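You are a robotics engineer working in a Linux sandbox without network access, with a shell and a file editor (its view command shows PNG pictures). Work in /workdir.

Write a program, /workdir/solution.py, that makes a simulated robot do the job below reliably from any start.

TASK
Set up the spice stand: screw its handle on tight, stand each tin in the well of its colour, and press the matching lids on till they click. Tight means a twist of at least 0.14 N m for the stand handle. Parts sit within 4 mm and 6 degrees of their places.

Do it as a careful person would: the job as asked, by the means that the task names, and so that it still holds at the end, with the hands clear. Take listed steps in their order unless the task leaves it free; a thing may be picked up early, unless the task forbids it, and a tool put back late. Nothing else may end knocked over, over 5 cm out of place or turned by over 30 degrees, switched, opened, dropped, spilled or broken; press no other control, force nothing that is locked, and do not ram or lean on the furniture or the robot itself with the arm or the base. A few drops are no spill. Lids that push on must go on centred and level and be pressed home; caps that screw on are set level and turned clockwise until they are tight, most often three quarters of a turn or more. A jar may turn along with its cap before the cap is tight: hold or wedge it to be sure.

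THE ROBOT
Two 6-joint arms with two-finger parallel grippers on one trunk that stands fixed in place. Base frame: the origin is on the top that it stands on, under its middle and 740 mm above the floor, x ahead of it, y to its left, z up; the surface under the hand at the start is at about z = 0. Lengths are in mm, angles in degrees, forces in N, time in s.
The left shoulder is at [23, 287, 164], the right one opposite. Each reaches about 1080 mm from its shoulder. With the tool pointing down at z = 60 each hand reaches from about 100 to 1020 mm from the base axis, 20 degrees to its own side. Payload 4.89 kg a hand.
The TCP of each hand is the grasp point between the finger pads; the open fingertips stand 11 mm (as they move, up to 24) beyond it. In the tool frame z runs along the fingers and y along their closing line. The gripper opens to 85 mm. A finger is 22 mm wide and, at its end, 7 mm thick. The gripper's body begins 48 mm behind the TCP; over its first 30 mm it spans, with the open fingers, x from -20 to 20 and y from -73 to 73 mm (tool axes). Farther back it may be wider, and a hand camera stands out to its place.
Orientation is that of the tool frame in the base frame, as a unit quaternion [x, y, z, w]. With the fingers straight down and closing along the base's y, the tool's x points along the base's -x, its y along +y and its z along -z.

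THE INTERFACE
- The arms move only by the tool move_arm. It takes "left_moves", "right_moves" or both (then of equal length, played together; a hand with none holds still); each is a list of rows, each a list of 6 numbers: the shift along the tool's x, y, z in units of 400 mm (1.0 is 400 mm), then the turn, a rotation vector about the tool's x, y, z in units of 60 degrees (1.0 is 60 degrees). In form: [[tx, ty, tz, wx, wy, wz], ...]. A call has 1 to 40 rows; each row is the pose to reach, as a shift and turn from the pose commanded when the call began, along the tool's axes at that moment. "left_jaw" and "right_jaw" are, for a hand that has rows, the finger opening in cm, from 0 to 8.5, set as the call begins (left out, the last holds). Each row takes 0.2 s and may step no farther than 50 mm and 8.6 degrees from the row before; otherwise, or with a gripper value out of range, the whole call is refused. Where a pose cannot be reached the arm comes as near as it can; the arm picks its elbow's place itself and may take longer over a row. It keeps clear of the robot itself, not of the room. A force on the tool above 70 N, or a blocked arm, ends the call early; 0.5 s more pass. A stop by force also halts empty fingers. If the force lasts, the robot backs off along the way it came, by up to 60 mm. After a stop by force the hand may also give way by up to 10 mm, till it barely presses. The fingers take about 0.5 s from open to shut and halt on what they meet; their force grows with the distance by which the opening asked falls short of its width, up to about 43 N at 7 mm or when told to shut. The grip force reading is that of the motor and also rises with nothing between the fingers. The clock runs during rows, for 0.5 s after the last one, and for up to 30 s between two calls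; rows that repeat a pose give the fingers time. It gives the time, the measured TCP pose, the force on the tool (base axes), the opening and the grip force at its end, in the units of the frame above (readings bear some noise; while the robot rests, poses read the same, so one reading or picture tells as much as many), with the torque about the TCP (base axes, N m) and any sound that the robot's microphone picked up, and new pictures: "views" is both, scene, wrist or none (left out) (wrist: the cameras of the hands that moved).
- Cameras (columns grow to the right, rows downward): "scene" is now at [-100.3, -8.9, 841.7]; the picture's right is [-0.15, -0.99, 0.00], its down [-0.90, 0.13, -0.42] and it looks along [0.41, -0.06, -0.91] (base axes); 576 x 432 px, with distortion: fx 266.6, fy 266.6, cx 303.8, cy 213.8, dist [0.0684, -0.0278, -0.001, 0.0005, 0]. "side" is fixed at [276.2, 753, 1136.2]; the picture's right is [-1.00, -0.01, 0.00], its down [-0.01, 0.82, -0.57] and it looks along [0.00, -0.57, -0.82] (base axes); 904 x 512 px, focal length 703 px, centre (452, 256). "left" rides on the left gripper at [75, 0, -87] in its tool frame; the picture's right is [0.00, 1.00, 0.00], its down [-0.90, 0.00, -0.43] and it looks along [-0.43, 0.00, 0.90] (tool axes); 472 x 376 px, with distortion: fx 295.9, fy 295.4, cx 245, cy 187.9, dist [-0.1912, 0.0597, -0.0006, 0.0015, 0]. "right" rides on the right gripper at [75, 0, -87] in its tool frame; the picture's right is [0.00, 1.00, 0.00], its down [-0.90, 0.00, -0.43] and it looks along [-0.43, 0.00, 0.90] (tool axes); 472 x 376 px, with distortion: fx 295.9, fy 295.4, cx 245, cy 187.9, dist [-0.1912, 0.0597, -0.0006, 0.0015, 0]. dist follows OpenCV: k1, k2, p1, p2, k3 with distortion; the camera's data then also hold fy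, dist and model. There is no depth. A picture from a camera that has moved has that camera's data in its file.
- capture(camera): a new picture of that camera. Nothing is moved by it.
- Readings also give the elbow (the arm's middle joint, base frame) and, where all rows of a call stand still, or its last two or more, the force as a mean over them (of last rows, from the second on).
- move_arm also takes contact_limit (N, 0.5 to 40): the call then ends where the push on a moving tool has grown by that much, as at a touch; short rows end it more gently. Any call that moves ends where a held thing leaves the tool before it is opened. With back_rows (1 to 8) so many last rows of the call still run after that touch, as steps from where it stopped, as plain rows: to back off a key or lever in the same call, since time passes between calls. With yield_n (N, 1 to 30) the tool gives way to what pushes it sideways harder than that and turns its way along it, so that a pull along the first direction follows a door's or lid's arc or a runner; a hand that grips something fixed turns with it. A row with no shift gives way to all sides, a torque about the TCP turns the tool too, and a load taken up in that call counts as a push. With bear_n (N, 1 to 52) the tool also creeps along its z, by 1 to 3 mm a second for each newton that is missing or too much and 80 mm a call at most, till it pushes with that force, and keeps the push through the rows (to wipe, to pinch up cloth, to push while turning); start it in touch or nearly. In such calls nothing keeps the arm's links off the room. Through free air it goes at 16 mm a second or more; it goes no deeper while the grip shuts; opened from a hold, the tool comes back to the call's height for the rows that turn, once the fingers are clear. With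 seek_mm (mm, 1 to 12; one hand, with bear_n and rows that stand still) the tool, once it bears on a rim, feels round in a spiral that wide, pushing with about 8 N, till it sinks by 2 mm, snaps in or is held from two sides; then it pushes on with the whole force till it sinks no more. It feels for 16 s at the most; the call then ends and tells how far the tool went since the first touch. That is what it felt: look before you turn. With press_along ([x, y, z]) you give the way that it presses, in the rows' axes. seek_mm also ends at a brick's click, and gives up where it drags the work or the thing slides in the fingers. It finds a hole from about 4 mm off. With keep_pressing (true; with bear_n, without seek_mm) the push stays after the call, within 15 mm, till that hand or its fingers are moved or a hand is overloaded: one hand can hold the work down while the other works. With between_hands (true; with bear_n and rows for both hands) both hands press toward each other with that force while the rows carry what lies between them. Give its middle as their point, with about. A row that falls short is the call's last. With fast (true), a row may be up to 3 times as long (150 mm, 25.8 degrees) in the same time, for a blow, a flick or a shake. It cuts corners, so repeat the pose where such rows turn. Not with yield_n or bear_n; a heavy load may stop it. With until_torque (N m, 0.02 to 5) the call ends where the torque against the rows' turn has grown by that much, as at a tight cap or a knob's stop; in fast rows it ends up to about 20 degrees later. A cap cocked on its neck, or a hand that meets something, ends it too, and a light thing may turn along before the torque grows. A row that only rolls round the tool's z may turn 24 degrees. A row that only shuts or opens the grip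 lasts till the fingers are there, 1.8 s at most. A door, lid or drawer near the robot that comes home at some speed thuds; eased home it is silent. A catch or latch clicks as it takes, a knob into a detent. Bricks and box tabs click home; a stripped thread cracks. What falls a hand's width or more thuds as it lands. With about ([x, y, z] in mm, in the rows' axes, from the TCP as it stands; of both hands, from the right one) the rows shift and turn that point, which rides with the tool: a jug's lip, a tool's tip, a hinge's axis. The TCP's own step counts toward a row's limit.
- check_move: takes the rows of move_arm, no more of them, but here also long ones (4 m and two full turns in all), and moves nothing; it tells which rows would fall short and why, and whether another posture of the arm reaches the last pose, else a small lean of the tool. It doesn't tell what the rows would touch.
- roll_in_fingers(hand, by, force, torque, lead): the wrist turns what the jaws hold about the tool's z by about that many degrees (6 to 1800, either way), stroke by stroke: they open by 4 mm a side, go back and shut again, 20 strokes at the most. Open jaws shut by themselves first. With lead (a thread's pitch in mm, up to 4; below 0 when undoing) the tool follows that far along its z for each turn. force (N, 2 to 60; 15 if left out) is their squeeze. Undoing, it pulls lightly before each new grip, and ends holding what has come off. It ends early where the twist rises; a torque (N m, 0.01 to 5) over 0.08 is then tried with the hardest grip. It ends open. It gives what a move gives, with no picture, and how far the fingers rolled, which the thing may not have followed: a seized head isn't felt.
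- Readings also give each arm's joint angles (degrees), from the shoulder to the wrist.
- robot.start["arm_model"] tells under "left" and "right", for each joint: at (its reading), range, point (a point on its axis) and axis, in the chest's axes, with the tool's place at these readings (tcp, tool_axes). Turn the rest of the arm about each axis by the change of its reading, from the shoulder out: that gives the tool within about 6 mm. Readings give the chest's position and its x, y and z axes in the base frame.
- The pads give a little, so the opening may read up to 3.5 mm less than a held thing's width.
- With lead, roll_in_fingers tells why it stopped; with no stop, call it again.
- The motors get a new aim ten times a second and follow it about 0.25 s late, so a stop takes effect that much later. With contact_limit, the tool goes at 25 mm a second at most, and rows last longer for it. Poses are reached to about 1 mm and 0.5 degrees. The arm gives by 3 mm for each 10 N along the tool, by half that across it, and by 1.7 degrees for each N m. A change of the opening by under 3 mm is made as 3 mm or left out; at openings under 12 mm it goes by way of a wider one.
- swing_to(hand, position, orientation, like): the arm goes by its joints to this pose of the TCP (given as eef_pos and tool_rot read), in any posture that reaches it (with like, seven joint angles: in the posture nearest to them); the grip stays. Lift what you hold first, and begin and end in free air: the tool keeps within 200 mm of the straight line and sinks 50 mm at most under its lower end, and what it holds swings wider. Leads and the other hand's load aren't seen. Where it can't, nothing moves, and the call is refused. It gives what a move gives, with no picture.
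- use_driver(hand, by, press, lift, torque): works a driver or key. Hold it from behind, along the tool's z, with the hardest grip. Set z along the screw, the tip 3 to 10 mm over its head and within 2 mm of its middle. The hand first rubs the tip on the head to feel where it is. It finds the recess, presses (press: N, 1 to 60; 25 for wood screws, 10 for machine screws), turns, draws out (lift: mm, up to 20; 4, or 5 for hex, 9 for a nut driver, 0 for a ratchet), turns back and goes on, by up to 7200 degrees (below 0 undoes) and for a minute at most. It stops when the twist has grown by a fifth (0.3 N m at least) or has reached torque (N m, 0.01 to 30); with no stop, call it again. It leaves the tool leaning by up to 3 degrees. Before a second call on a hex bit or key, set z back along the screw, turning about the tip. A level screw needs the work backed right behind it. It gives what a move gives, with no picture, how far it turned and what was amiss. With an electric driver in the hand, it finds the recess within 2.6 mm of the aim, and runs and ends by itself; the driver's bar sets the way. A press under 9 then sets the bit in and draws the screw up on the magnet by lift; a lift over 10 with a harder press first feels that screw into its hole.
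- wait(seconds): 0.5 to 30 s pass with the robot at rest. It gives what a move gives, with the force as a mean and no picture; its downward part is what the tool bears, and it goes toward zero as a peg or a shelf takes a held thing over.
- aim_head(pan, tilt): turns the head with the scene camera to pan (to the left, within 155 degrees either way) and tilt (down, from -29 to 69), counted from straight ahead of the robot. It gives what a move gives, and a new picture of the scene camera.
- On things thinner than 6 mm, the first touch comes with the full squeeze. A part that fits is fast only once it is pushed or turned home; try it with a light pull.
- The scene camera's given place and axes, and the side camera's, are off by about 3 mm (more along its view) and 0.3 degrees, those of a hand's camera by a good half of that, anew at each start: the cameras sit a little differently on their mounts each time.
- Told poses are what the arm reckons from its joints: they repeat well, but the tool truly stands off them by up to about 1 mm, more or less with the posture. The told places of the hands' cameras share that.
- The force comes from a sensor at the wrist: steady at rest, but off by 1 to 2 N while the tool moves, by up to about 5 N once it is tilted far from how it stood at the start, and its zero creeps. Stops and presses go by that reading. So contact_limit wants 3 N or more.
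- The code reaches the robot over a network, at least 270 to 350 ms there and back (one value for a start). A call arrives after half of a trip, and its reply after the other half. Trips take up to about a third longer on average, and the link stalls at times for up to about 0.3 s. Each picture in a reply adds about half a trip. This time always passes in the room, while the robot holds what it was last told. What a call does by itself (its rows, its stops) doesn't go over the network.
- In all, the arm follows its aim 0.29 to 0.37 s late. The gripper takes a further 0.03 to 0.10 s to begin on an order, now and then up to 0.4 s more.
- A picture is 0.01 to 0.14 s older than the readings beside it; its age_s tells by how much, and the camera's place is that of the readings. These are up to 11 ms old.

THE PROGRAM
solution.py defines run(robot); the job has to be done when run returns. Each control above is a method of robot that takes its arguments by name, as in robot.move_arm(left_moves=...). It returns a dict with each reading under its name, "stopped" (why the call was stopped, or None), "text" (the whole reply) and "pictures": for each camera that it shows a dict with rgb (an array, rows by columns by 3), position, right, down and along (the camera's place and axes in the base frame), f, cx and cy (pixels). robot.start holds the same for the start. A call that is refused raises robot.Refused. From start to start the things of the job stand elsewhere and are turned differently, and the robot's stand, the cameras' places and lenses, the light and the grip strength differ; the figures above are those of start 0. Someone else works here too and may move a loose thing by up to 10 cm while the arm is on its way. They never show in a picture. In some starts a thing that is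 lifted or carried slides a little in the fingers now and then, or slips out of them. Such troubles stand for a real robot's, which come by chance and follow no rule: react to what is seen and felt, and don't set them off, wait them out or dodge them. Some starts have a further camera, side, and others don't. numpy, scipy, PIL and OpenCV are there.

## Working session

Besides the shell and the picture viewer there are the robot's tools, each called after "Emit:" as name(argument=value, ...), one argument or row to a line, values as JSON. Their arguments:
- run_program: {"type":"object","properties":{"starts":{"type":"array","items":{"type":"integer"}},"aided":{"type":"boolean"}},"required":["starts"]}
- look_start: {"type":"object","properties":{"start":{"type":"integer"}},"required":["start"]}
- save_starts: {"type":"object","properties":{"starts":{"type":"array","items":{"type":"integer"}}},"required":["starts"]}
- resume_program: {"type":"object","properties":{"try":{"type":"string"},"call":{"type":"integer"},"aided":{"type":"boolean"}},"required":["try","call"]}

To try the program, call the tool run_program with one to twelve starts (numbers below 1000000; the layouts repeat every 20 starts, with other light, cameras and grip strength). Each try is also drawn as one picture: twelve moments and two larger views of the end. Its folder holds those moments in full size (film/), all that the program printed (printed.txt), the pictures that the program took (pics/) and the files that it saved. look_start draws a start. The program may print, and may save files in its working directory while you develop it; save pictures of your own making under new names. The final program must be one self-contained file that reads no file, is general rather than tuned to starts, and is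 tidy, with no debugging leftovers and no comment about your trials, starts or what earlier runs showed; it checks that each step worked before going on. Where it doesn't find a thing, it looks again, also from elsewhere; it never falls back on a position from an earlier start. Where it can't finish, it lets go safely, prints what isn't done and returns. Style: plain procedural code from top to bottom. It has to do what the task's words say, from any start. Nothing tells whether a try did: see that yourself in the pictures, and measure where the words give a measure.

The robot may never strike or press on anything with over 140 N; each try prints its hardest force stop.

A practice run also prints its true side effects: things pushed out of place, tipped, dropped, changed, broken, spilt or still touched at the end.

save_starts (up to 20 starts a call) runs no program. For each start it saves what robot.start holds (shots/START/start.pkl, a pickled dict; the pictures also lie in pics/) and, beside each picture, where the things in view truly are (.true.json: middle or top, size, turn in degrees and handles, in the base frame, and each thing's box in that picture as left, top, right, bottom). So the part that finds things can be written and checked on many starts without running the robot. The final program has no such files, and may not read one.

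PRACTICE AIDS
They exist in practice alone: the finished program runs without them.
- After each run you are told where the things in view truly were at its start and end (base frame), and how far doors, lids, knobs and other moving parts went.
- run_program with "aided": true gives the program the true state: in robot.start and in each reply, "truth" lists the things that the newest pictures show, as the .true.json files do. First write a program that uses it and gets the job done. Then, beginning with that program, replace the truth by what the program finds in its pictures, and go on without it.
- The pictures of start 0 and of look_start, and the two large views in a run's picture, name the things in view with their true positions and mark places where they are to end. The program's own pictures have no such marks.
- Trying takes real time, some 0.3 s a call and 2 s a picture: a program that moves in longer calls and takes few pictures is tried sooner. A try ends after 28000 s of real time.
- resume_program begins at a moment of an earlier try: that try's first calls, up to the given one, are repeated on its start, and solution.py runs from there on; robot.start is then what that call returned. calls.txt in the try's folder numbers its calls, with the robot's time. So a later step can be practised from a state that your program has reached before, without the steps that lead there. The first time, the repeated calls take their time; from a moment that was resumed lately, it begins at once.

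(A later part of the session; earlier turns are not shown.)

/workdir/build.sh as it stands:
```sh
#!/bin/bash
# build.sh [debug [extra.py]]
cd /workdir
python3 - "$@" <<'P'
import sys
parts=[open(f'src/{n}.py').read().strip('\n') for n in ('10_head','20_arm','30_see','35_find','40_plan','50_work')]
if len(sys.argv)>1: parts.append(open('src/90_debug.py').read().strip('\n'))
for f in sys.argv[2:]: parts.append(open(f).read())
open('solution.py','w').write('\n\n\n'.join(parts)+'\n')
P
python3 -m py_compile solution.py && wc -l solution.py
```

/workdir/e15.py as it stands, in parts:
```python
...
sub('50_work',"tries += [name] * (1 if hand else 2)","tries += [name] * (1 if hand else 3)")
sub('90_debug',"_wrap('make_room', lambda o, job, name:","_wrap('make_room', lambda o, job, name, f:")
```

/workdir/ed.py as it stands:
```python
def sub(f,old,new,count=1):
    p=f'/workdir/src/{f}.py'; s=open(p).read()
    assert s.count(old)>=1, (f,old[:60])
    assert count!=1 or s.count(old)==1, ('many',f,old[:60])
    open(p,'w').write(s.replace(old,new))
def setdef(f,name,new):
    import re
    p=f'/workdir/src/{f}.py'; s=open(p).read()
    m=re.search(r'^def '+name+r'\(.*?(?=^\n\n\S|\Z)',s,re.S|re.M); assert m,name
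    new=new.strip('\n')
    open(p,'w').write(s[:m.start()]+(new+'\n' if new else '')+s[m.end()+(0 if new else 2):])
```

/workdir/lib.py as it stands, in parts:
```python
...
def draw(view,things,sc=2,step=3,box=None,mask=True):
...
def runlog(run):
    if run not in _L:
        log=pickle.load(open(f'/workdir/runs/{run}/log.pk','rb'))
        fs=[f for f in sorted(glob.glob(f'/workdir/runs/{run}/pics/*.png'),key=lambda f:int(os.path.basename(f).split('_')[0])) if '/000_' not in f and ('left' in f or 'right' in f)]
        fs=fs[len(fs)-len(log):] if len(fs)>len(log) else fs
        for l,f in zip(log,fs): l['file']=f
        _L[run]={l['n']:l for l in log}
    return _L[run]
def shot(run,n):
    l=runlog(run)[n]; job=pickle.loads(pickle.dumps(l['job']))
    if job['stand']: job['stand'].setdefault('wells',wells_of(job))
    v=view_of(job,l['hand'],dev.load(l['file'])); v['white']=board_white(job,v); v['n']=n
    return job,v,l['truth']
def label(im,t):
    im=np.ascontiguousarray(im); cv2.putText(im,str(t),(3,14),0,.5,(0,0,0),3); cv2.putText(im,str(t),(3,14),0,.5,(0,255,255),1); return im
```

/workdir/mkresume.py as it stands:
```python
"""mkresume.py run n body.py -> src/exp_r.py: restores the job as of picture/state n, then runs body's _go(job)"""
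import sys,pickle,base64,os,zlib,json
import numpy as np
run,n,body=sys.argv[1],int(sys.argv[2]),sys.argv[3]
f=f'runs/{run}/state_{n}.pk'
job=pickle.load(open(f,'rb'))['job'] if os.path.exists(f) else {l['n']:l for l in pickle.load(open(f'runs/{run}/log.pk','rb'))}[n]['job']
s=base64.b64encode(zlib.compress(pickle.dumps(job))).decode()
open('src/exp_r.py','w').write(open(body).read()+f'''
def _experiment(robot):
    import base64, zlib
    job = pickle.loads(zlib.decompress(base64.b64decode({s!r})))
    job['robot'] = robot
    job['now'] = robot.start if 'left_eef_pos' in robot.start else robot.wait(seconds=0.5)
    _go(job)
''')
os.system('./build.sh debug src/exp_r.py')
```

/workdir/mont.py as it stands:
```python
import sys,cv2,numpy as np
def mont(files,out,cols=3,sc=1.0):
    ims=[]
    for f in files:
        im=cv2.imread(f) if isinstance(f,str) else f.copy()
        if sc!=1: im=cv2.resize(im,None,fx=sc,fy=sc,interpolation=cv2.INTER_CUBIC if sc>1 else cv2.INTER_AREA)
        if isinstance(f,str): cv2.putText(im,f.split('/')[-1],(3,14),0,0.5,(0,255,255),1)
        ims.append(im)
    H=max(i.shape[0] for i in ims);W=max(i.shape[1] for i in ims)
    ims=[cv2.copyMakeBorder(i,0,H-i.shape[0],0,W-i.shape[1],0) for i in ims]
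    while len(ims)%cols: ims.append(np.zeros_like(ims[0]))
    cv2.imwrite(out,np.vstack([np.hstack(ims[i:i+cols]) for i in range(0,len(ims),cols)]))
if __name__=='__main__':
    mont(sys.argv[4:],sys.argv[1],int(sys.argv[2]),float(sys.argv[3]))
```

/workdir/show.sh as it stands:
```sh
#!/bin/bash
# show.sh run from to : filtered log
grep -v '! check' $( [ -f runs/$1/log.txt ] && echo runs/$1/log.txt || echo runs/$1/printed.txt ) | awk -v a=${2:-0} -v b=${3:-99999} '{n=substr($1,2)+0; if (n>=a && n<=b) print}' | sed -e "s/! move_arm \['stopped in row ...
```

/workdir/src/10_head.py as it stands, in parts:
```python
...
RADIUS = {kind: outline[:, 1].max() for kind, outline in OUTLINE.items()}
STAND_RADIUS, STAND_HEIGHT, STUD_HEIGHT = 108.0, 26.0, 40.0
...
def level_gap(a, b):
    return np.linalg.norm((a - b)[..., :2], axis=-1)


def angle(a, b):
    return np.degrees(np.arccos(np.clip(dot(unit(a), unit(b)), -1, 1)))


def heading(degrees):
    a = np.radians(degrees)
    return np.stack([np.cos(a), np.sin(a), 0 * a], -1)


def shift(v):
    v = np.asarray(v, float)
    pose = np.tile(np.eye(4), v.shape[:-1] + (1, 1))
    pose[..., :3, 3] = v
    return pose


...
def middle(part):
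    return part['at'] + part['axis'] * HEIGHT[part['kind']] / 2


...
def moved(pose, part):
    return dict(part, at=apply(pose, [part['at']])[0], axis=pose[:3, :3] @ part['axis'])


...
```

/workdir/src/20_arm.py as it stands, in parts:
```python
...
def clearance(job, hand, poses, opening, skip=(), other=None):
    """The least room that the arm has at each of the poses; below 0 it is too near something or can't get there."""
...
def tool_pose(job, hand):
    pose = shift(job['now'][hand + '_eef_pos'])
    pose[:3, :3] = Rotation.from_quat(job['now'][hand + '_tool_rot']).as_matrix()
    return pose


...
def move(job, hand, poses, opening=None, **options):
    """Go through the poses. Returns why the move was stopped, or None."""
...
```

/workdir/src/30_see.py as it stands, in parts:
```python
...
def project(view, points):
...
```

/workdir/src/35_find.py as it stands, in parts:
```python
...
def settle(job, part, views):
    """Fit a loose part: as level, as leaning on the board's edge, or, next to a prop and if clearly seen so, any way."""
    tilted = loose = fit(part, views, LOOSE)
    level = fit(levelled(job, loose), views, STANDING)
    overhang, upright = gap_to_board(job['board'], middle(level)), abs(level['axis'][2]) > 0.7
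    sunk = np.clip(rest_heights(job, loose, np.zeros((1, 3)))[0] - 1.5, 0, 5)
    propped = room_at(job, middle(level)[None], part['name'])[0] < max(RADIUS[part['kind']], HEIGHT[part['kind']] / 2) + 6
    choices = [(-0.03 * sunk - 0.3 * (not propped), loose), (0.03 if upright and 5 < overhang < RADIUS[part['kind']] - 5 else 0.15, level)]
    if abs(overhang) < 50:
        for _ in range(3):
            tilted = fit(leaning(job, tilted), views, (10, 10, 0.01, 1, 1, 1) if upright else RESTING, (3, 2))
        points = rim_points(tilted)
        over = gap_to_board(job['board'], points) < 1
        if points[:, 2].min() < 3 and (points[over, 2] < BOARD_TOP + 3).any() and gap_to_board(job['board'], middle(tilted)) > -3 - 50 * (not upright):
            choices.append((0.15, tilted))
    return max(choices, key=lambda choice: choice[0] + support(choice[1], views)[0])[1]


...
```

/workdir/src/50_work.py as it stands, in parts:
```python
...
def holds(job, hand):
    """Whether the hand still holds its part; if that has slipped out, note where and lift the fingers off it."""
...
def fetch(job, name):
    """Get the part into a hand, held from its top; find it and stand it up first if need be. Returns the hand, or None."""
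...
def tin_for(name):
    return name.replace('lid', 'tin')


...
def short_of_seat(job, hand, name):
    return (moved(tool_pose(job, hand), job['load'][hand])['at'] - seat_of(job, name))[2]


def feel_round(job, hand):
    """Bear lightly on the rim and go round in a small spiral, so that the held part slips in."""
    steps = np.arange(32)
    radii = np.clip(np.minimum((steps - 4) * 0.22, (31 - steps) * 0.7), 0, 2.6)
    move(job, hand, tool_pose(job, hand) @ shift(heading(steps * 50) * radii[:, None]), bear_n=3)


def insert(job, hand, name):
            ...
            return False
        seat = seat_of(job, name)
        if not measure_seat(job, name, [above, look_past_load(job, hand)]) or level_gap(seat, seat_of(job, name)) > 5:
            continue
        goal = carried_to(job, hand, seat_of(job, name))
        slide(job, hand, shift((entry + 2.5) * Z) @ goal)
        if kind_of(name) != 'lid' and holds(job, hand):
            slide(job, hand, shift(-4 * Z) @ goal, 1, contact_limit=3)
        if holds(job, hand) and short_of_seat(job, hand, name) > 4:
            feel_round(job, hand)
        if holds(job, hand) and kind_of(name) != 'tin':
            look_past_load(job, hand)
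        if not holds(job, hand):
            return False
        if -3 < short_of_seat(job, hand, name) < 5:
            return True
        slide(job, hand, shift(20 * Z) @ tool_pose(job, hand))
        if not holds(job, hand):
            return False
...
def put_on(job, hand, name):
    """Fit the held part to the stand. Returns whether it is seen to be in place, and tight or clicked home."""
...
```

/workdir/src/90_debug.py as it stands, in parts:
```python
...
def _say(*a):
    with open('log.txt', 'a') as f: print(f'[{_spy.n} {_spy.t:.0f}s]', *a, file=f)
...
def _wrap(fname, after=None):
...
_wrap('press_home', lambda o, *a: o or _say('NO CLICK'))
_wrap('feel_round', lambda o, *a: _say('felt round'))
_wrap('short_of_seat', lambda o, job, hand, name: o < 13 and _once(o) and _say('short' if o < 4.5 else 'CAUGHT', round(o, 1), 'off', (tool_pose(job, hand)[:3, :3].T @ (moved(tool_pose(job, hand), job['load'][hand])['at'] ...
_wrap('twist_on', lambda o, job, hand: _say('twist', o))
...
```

View /workdir/v/a.png

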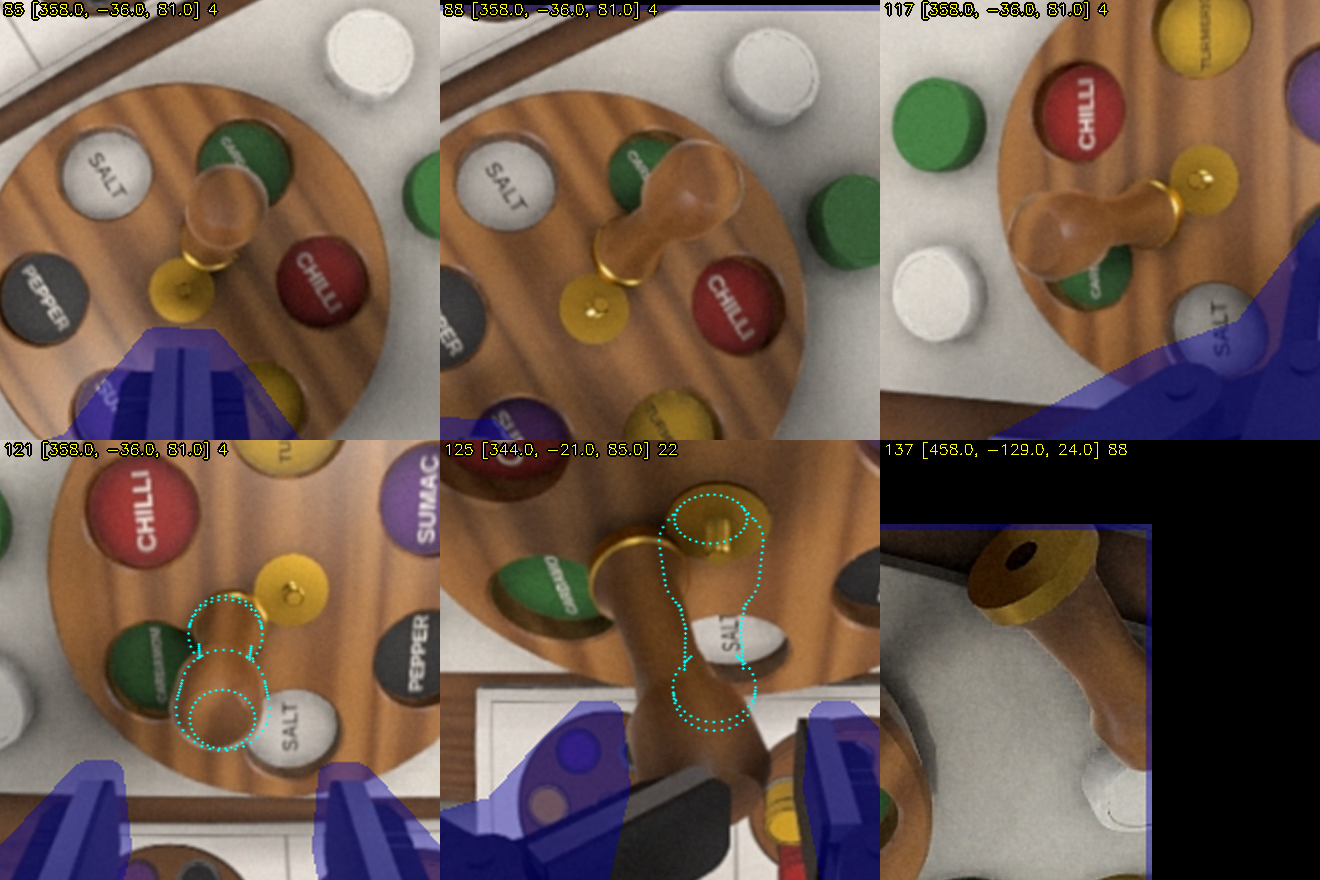

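```bash
cd /workdir && ./show.sh 031_start86 505 560; ./show.sh 031_start81 420 470; cat > /tmp/a.py <<'E'
exec(open('lib.py').read())
np.set_printoptions(suppress=True,linewidth=200,precision=2)
ims=[]
for run,ns in (('031_start86',(515,519,521,524,530,533)),('031_start81',(429,431,434,439,441,444,451,454,461,464))):
  L=runlog(run); keys=sorted(L)
  for n in ns:
    if n not in L: print('no',n); continue
    job,v,T=shot(run,n); nxt=L[keys[keys.index(n)+1]]['job']
    hand=v['hand']; load=nxt['load'][hand] or job['load'][hand]
    p=moved(tool_pose(job,hand),load); t=T[job['held']]
    c=project(v,middle(p)); tin=nxt['parts'][tin_for(job['held'])]
    print(n,middle(p),round(angle(p['axis'],Z),1),t['centre'],t['tilt'],'tin',middle(tin),T[tin_for(job['held'])]['centre'],T[tin_for(job['held'])]['tilt'])
    if len(ims)<12: ims.append(label(draw(v,[p,tin],2,box=(c[0]-85,c[1]-95,170,170),mask=False),f"{n} {t['centre']} {t['tilt']}"))
mont(ims,'v/a.png',4)
E
python3 /tmp/a.py
```

```text
[508 914s] examine black lid True [156.1,-126.5,14.9] tilt 19,0.7 true [155.0,-128.0,15.0] 19
[510 916s] examine black lid True [156.1,-126.4,15.1] tilt 19,0.67 true [155.0,-128.0,15.0] 19
[515 924s] in hand [-1.2 1.6 -2.3] swivel 0.5 0.72 [156.4,-125.0,47.5] tilt 18
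[515 924s] pick black lid 0 right 49.9 
[519 930s] in hand [ 5.5 -1.1 -11.1] swivel 3.6 0.42 [373.7,60.2,148.1] tilt 4
[521 932s] in hand [-1.3 -0.6 4. ] swivel 8.7 0.55 [371.1,55.7,87.3] tilt 8
[523 942s] felt round
[524 942s] in hand [ 8.5 -0.3 -4.5] swivel 21.0 0.57 [377.0,65.5,78.3] tilt 21
[524 942s] CAUGHT 8.8 off [7.7 0.1] F [-0.1,-1.4,3.1]
[530 951s] in hand [-9.2 -0. 6.2] swivel 0.9 0.51 [375.6,61.8,126.6] tilt 1
[530 951s] SEAT NOT SEEN
[533 954s] in hand [-3.1 1. -1.3] swivel 21.6 0.69 [354.6,17.9,221.9] tilt 22
[533 954s] find stand [340. -8. 10.] 4 0.5
[541 969s] felt round
[542 969s] short 2.5 off [ 1.4 -0.2] F [2.0,-2.5,1.3]
[546 974s] in place black lid True [372.4,57.1,71.4] tilt 0 0.64 true [372.0,56.0,71.0] 0
[548 981s] ! move_arm [heard: snap,stopped in row 22 right hand: TOUCH] [372.9,57.8,102.0] F [0.6,-2.1,4.6] Mz 0.03 w 0.0
[549 982s] == put_on black lid True
[551 986s] cpu 136 real 2031 {move_arm: 289,1227,check_move: 123,187,capture: 134,212,roll_in_fingers: 5,222}
[420 766s] examine purple lid True [296.9,-281.6,17.0] tilt 0,0.72 true [298.0,-281.0,17.0] 0
[425 775s] pick purple lid 0 right 49.9 
[433 790s] felt round
[434 790s] CAUGHT 9.8 off [-0. 0.2] F [-0.2,1.0,1.5]
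[443 806s] felt round
[444 806s] CAUGHT 10.1 off [-0.2 0.4] F [0.0,1.3,0.0]
[453 822s] felt round
[454 822s] CAUGHT 10.4 off [-0.8 0.1] F [-0.1,1.0,0.8]
[459 826s] in hand [ 0.9 0.6 -1.5] swivel 1.9 0.73 [294.2,1.8,137.8] tilt 2
[463 838s] felt round
[464 838s] short 3.8 off [-0.3 -0.1] F [-2.8,1.3,3.8]
[468 843s] in place purple lid True [296.1,1.8,71.4] tilt 0 0.69 true [297.0,1.0,71.0] 0
[470 849s] ! move_arm [heard: snap,stopped in row 19 right hand: TOUCH] [296.5,2.3,102.0] F [0.0,0.3,4.1] Mz 0.01 w 0.0
515 [ 156.39 -124.96   47.52] 18.5 [155.0, -127.0, 47.0] 20 tin [372.14  54.96  47.98] [372.0, 55.0, 48.0] 0
519 [373.71  60.21 148.06] 3.8 [371.0, 57.0, 143.0] 5 tin [372.49  56.93  47.98] [372.0, 55.0, 48.0] 0
521 [371.09  55.7   87.26] 8.4 [370.0, 54.0, 86.0] 8 tin [372.58  56.99  47.98] [372.0, 55.0, 48.0] 0
524 [376.98  65.45  78.27] 21.3 [372.0, 56.0, 71.0] 0 tin [372.58  56.99  47.98] [372.0, 56.0, 48.0] 0
530 [375.58  61.84 126.55] 0.5 [376.0, 63.0, 126.0] 21 tin [372.76  57.48  47.98] [372.0, 56.0, 48.0] 0
533 [354.62  17.92 221.89] 22.1 [354.0, 16.0, 222.0] 21 tin [370.71  55.83  47.98] [372.0, 56.0, 48.0] 0
429 [294.15   1.21 135.59] 0.2 [296.0, 1.0, 135.0] 1 tin [294.78   2.28  47.99] [297.0, 3.0, 48.0] 0
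431 [294.35   2.32  91.6 ] 0.2 [296.0, 2.0, 91.0] 0 tin [294.83   2.35  47.99] [297.0, 3.0, 48.0] 0
434 [294.75   2.56  79.82] 0.2 [296.0, 3.0, 79.0] 1 tin [294.83   2.35  47.99] [297.0, 2.0, 48.0] 0
439 [295.19   2.86 136.32] 0.1 [297.0, 3.0, 135.0] 1 tin [295.23   1.87  48.  ] [297.0, 2.0, 48.0] 0
441 [295.09   1.34  90.47] 0.1 [297.0, 2.0, 89.0] 1 tin [294.95   1.84  47.99] [297.0, 2.0, 48.0] 0
444 [294.8    2.22  80.1 ] 0.2 [297.0, 2.0, 79.0] 1 tin [294.95   1.84  47.99] [297.0, 2.0, 48.0] 0
451 [295.67   1.71  90.58] 0.3 [297.0, 2.0, 90.0] 0 tin [295.11   1.66  47.99] [297.0, 2.0, 48.0] 0
454 [295.63   2.04  80.4 ] 0.2 [297.0, 2.0, 79.0] 1 tin [295.11   1.66  47.99] [297.0, 2.0, 48.0] 0
461 [295.92   1.31  90.56] 0.3 [298.0, 2.0, 89.0] 2 tin [295.34   1.3   47.99] [297.0, 2.0, 48.0] 0
464 [295.48   1.2   73.76] 0.1 [298.0, 1.0, 72.0] 2 tin [295.34   1.3   47.99] [298.0, 1.0, 48.0] 0
```

View /workdir/v/a.png

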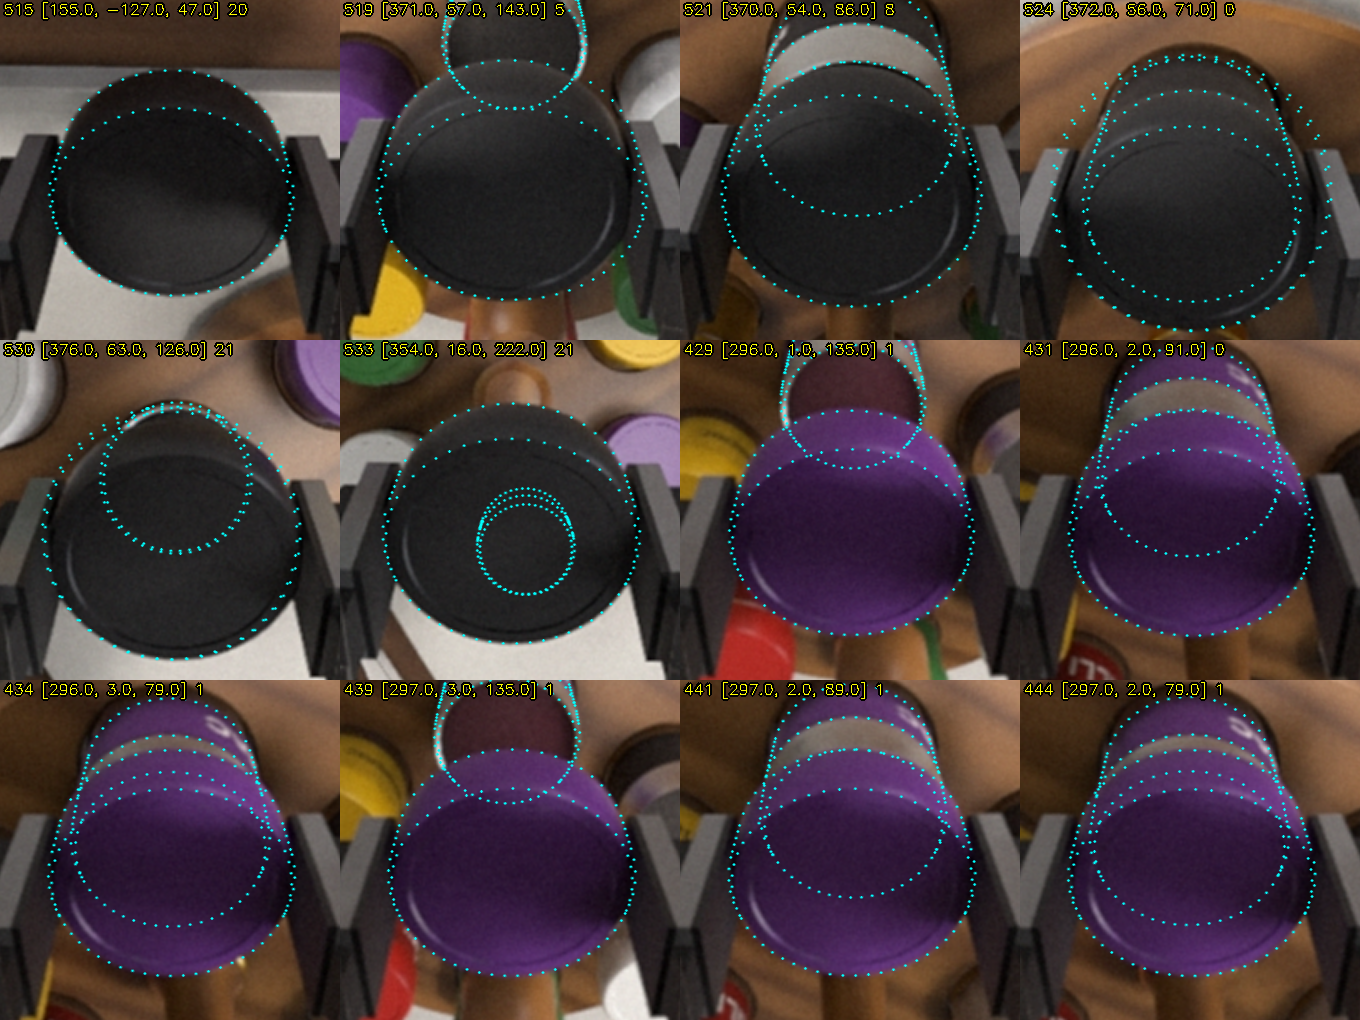

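```bash
cd /workdir && cat > e16.py <<'E'
exec(open('ed.py').read())
setdef('50_work','feel_round','''
def feel_in(job, hand, name):
    """Bear down lightly; if the held part is caught on the rim, go round in a small spiral so that it slips in."""
    steps = np.arange(38)
    spiral = heading(steps * 50) * np.clip(np.minimum(steps * 0.22, (27 - steps) * 0.7), 0, 2.6)[:, None]
    for way in (0 * spiral[:14], spiral):
        if holds(job, hand) and short_of_seat(job, hand, name) > 4:
            move(job, hand, tool_pose(job, hand) @ shift(way), bear_n=3)
''')
sub('50_work','''        if holds(job, hand) and short_of_seat(job, hand, name) > 4:
            feel_round(job, hand)
        if holds(job, hand) and kind_of''','''        feel_in(job, hand, name)
        if holds(job, hand) and kind_of''')
sub('90_debug',"_wrap('feel_round', lambda o, *a: _say('felt round'))\n","")
sub('35_find',"""    choices = [(-0.03 * sunk - 0.3 * (not propped), loose), (0.03 if upright and 5 < overhang < RADIUS[part['kind']] - 5 else 0.15, level)]
""","""    uneven = (upright and 5 < overhang < RADIUS[part['kind']] - 5) or level_gap(middle(level), job['stand']['at']) < STAND_RADIUS
    choices = [(-0.03 * sunk - 0.3 * (not propped), loose), (0.03 if uneven else 0.15, level)]
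""")
E
python3 e16.py; cat > src/b5.py <<'E'
def _go(job):
    for name in ('purple lid', 'black lid'):
        hand = fetch(job, name); put_on(job, hand, name)
E
ls runs/031_start81/state*; grep -n 'put_on yellow lid' runs/031_start81/log.txt
```

```text
runs/031_start81/state_101.pk
runs/031_start81/state_145.pk
runs/031_start81/state_167.pk
runs/031_start81/state_221.pk
runs/031_start81/state_253.pk
runs/031_start81/state_275.pk
runs/031_start81/state_297.pk
runs/031_start81/state_332.pk
runs/031_start81/state_360.pk
runs/031_start81/state_387.pk
runs/031_start81/state_414.pk
runs/031_start81/state_44.pk
runs/031_start81/state_471.pk
runs/031_start81/state_498.pk
122:[414 761s] == put_on yellow lid True
```

```bash
cd /workdir && python3 mkresume.py 031_start81 414 src/b5.py
```

```text
1920 solution.py
```

Emit:
resume_program(
  try="031_start81",
  call=414,
  aided=true,
)

```text
start 81: the program ran to its end; ended at 858 s after 56 calls; force stops 0; side effects: none; picture: runs/033_start81/film.png
truly, at the start (base frame, mm): spice stand middle [360.0, 36.0, 30.0], turned -90.0 degrees; yellow spice tin middle [382.0, 403.0, 32.0], turned -104.0 degrees; red spice tin middle [162.0, 188.0, 23.0], turned 87.0 degrees; green spice tin middle [535.0, 341.0, 31.0], turned 157.0 degrees; white spice tin middle [181.0, 327.0, 26.0], turned 14.0 degrees; black spice tin middle [451.0, 215.0, 36.0], turned -72.0 degrees; purple spice tin middle [347.0, 255.0, 36.0], turned -61.0 degrees; yellow tin lid middle [474.0, -293.0, 17.0], turned -135.0 degrees; red tin lid middle [478.0, -206.0, 17.0], turned 144.0 degrees; green tin lid middle [358.0, -129.0, 17.0], turned 90.0 degrees; white tin lid middle [448.0, -130.0, 17.0], turned 90.0 degrees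; black tin lid middle [280.0, -131.0, 17.0], turned -31.0 degrees; purple tin lid middle [298.0, -282.0, 17.0], turned -152.0 degrees; stand handle middle [291.0, -203.0, 25.0], turned 90.0 degrees; spice stand leaflet middle [633.0, 45.0, 133.0], turned -91.0 degrees; white prep board middle [360.0, 36.0, 5.0], turned -90.0 degrees
truly, at the end (base frame, mm): spice stand middle [360.0, 36.0, 30.0], turned -92.0 degrees; yellow spice tin middle [359.0, -36.0, 48.0], turned -119.0 degrees; red spice tin middle [422.0, -2.0, 48.0], turned -129.0 degrees; green spice tin middle [424.0, 70.0, 48.0], turned 158.0 degrees; white spice tin middle [363.0, 108.0, 48.0], turned -104.0 degrees; black spice tin middle [300.0, 73.0, 48.0], turned -152.0 degrees; purple spice tin middle [297.0, 2.0, 48.0], turned -136.0 degrees; yellow tin lid middle [359.0, -36.0, 70.0], turned -166.0 degrees; red tin lid middle [422.0, -2.0, 70.0], turned 138.0 degrees; green tin lid middle [424.0, 70.0, 70.0], turned -122.0 degrees; white tin lid middle [363.0, 108.0, 70.0], turned 116.0 degrees; black tin lid middle [300.0, 73.0, 70.0], turned 50.0 degrees; purple tin lid middle [297.0, 2.0, 70.0], turned -163.0 degrees; stand handle middle [360.0, 36.0, 83.0], turned -44.0 degrees; white prep board middle [360.0, 36.0, 5.0], turned -90.0 degrees; spice stand leaflet middle [633.0, 45.0, 133.0], turned -91.0 degrees
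```

```bash
cd /workdir && ./show.sh 033_start81
```

```text
[4 764s] examine purple lid True [296.9,-281.6,17.0] tilt 0,0.73 true [298.0,-281.0,17.0] 0
[6 766s] examine purple lid True [297.0,-281.6,17.0] tilt 0,0.73 true [298.0,-281.0,17.0] 0
[11 774s] pick purple lid 0 right 49.9 
[15 778s] in hand [ 2.1 0.2 -2.9] swivel 1.7 0.73 [292.7,1.2,138.1] tilt 1
[19 786s] CAUGHT 9.4 off [-0.1 -0.3] F [0.2,1.3,0.8]
[21 795s] short 3.8 off [-0. -0.4] F [-0.3,0.8,3.5]
[25 800s] in place purple lid True [296.0,2.8,71.4] tilt 0 0.66 true [297.0,2.0,71.0] 0
[27 807s] ! move_arm [heard: snap,stopped in row 21 right hand: TOUCH] [296.5,2.4,102.0] F [-0.6,3.1,4.1] Mz -0.02 w 0.0
[28 809s] == put_on purple lid True
[32 812s] examine black lid True [279.2,-131.1,17.0] tilt 0,0.7 true [280.0,-131.0,17.0] 0
[34 814s] examine black lid True [279.4,-130.8,17.0] tilt 0,0.68 true [280.0,-131.0,17.0] 0
[39 821s] pick black lid 0 right 50.4 
[43 827s] in hand [-0.9 1.6 -0.2] swivel 0.0 0.55 [297.2,74.6,135.6] tilt 0
[47 835s] CAUGHT 9.5 off [ 0.2 -0.4] F [-0.3,1.8,3.6]
[49 844s] short 1.5 off [0.5 0.5] F [-2.2,3.2,2.9]
[53 848s] in place black lid True [297.6,72.2,71.4] tilt 0 0.6 true [300.0,73.0,71.0] 0
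[55 856s] ! move_arm [heard: snap,stopped in row 22 right hand: TOUCH] [298.0,72.9,101.8] F [-0.2,1.4,3.8] Mz 0.01 w 0.0
[56 857s] == put_on black lid True
[56 857s] cpu 3 real 206 {check_move: 8,7,move_arm: 34,178,capture: 14,19}
```

```bash
cd /workdir && ./build.sh debug
```

```text
1907 solution.py
```

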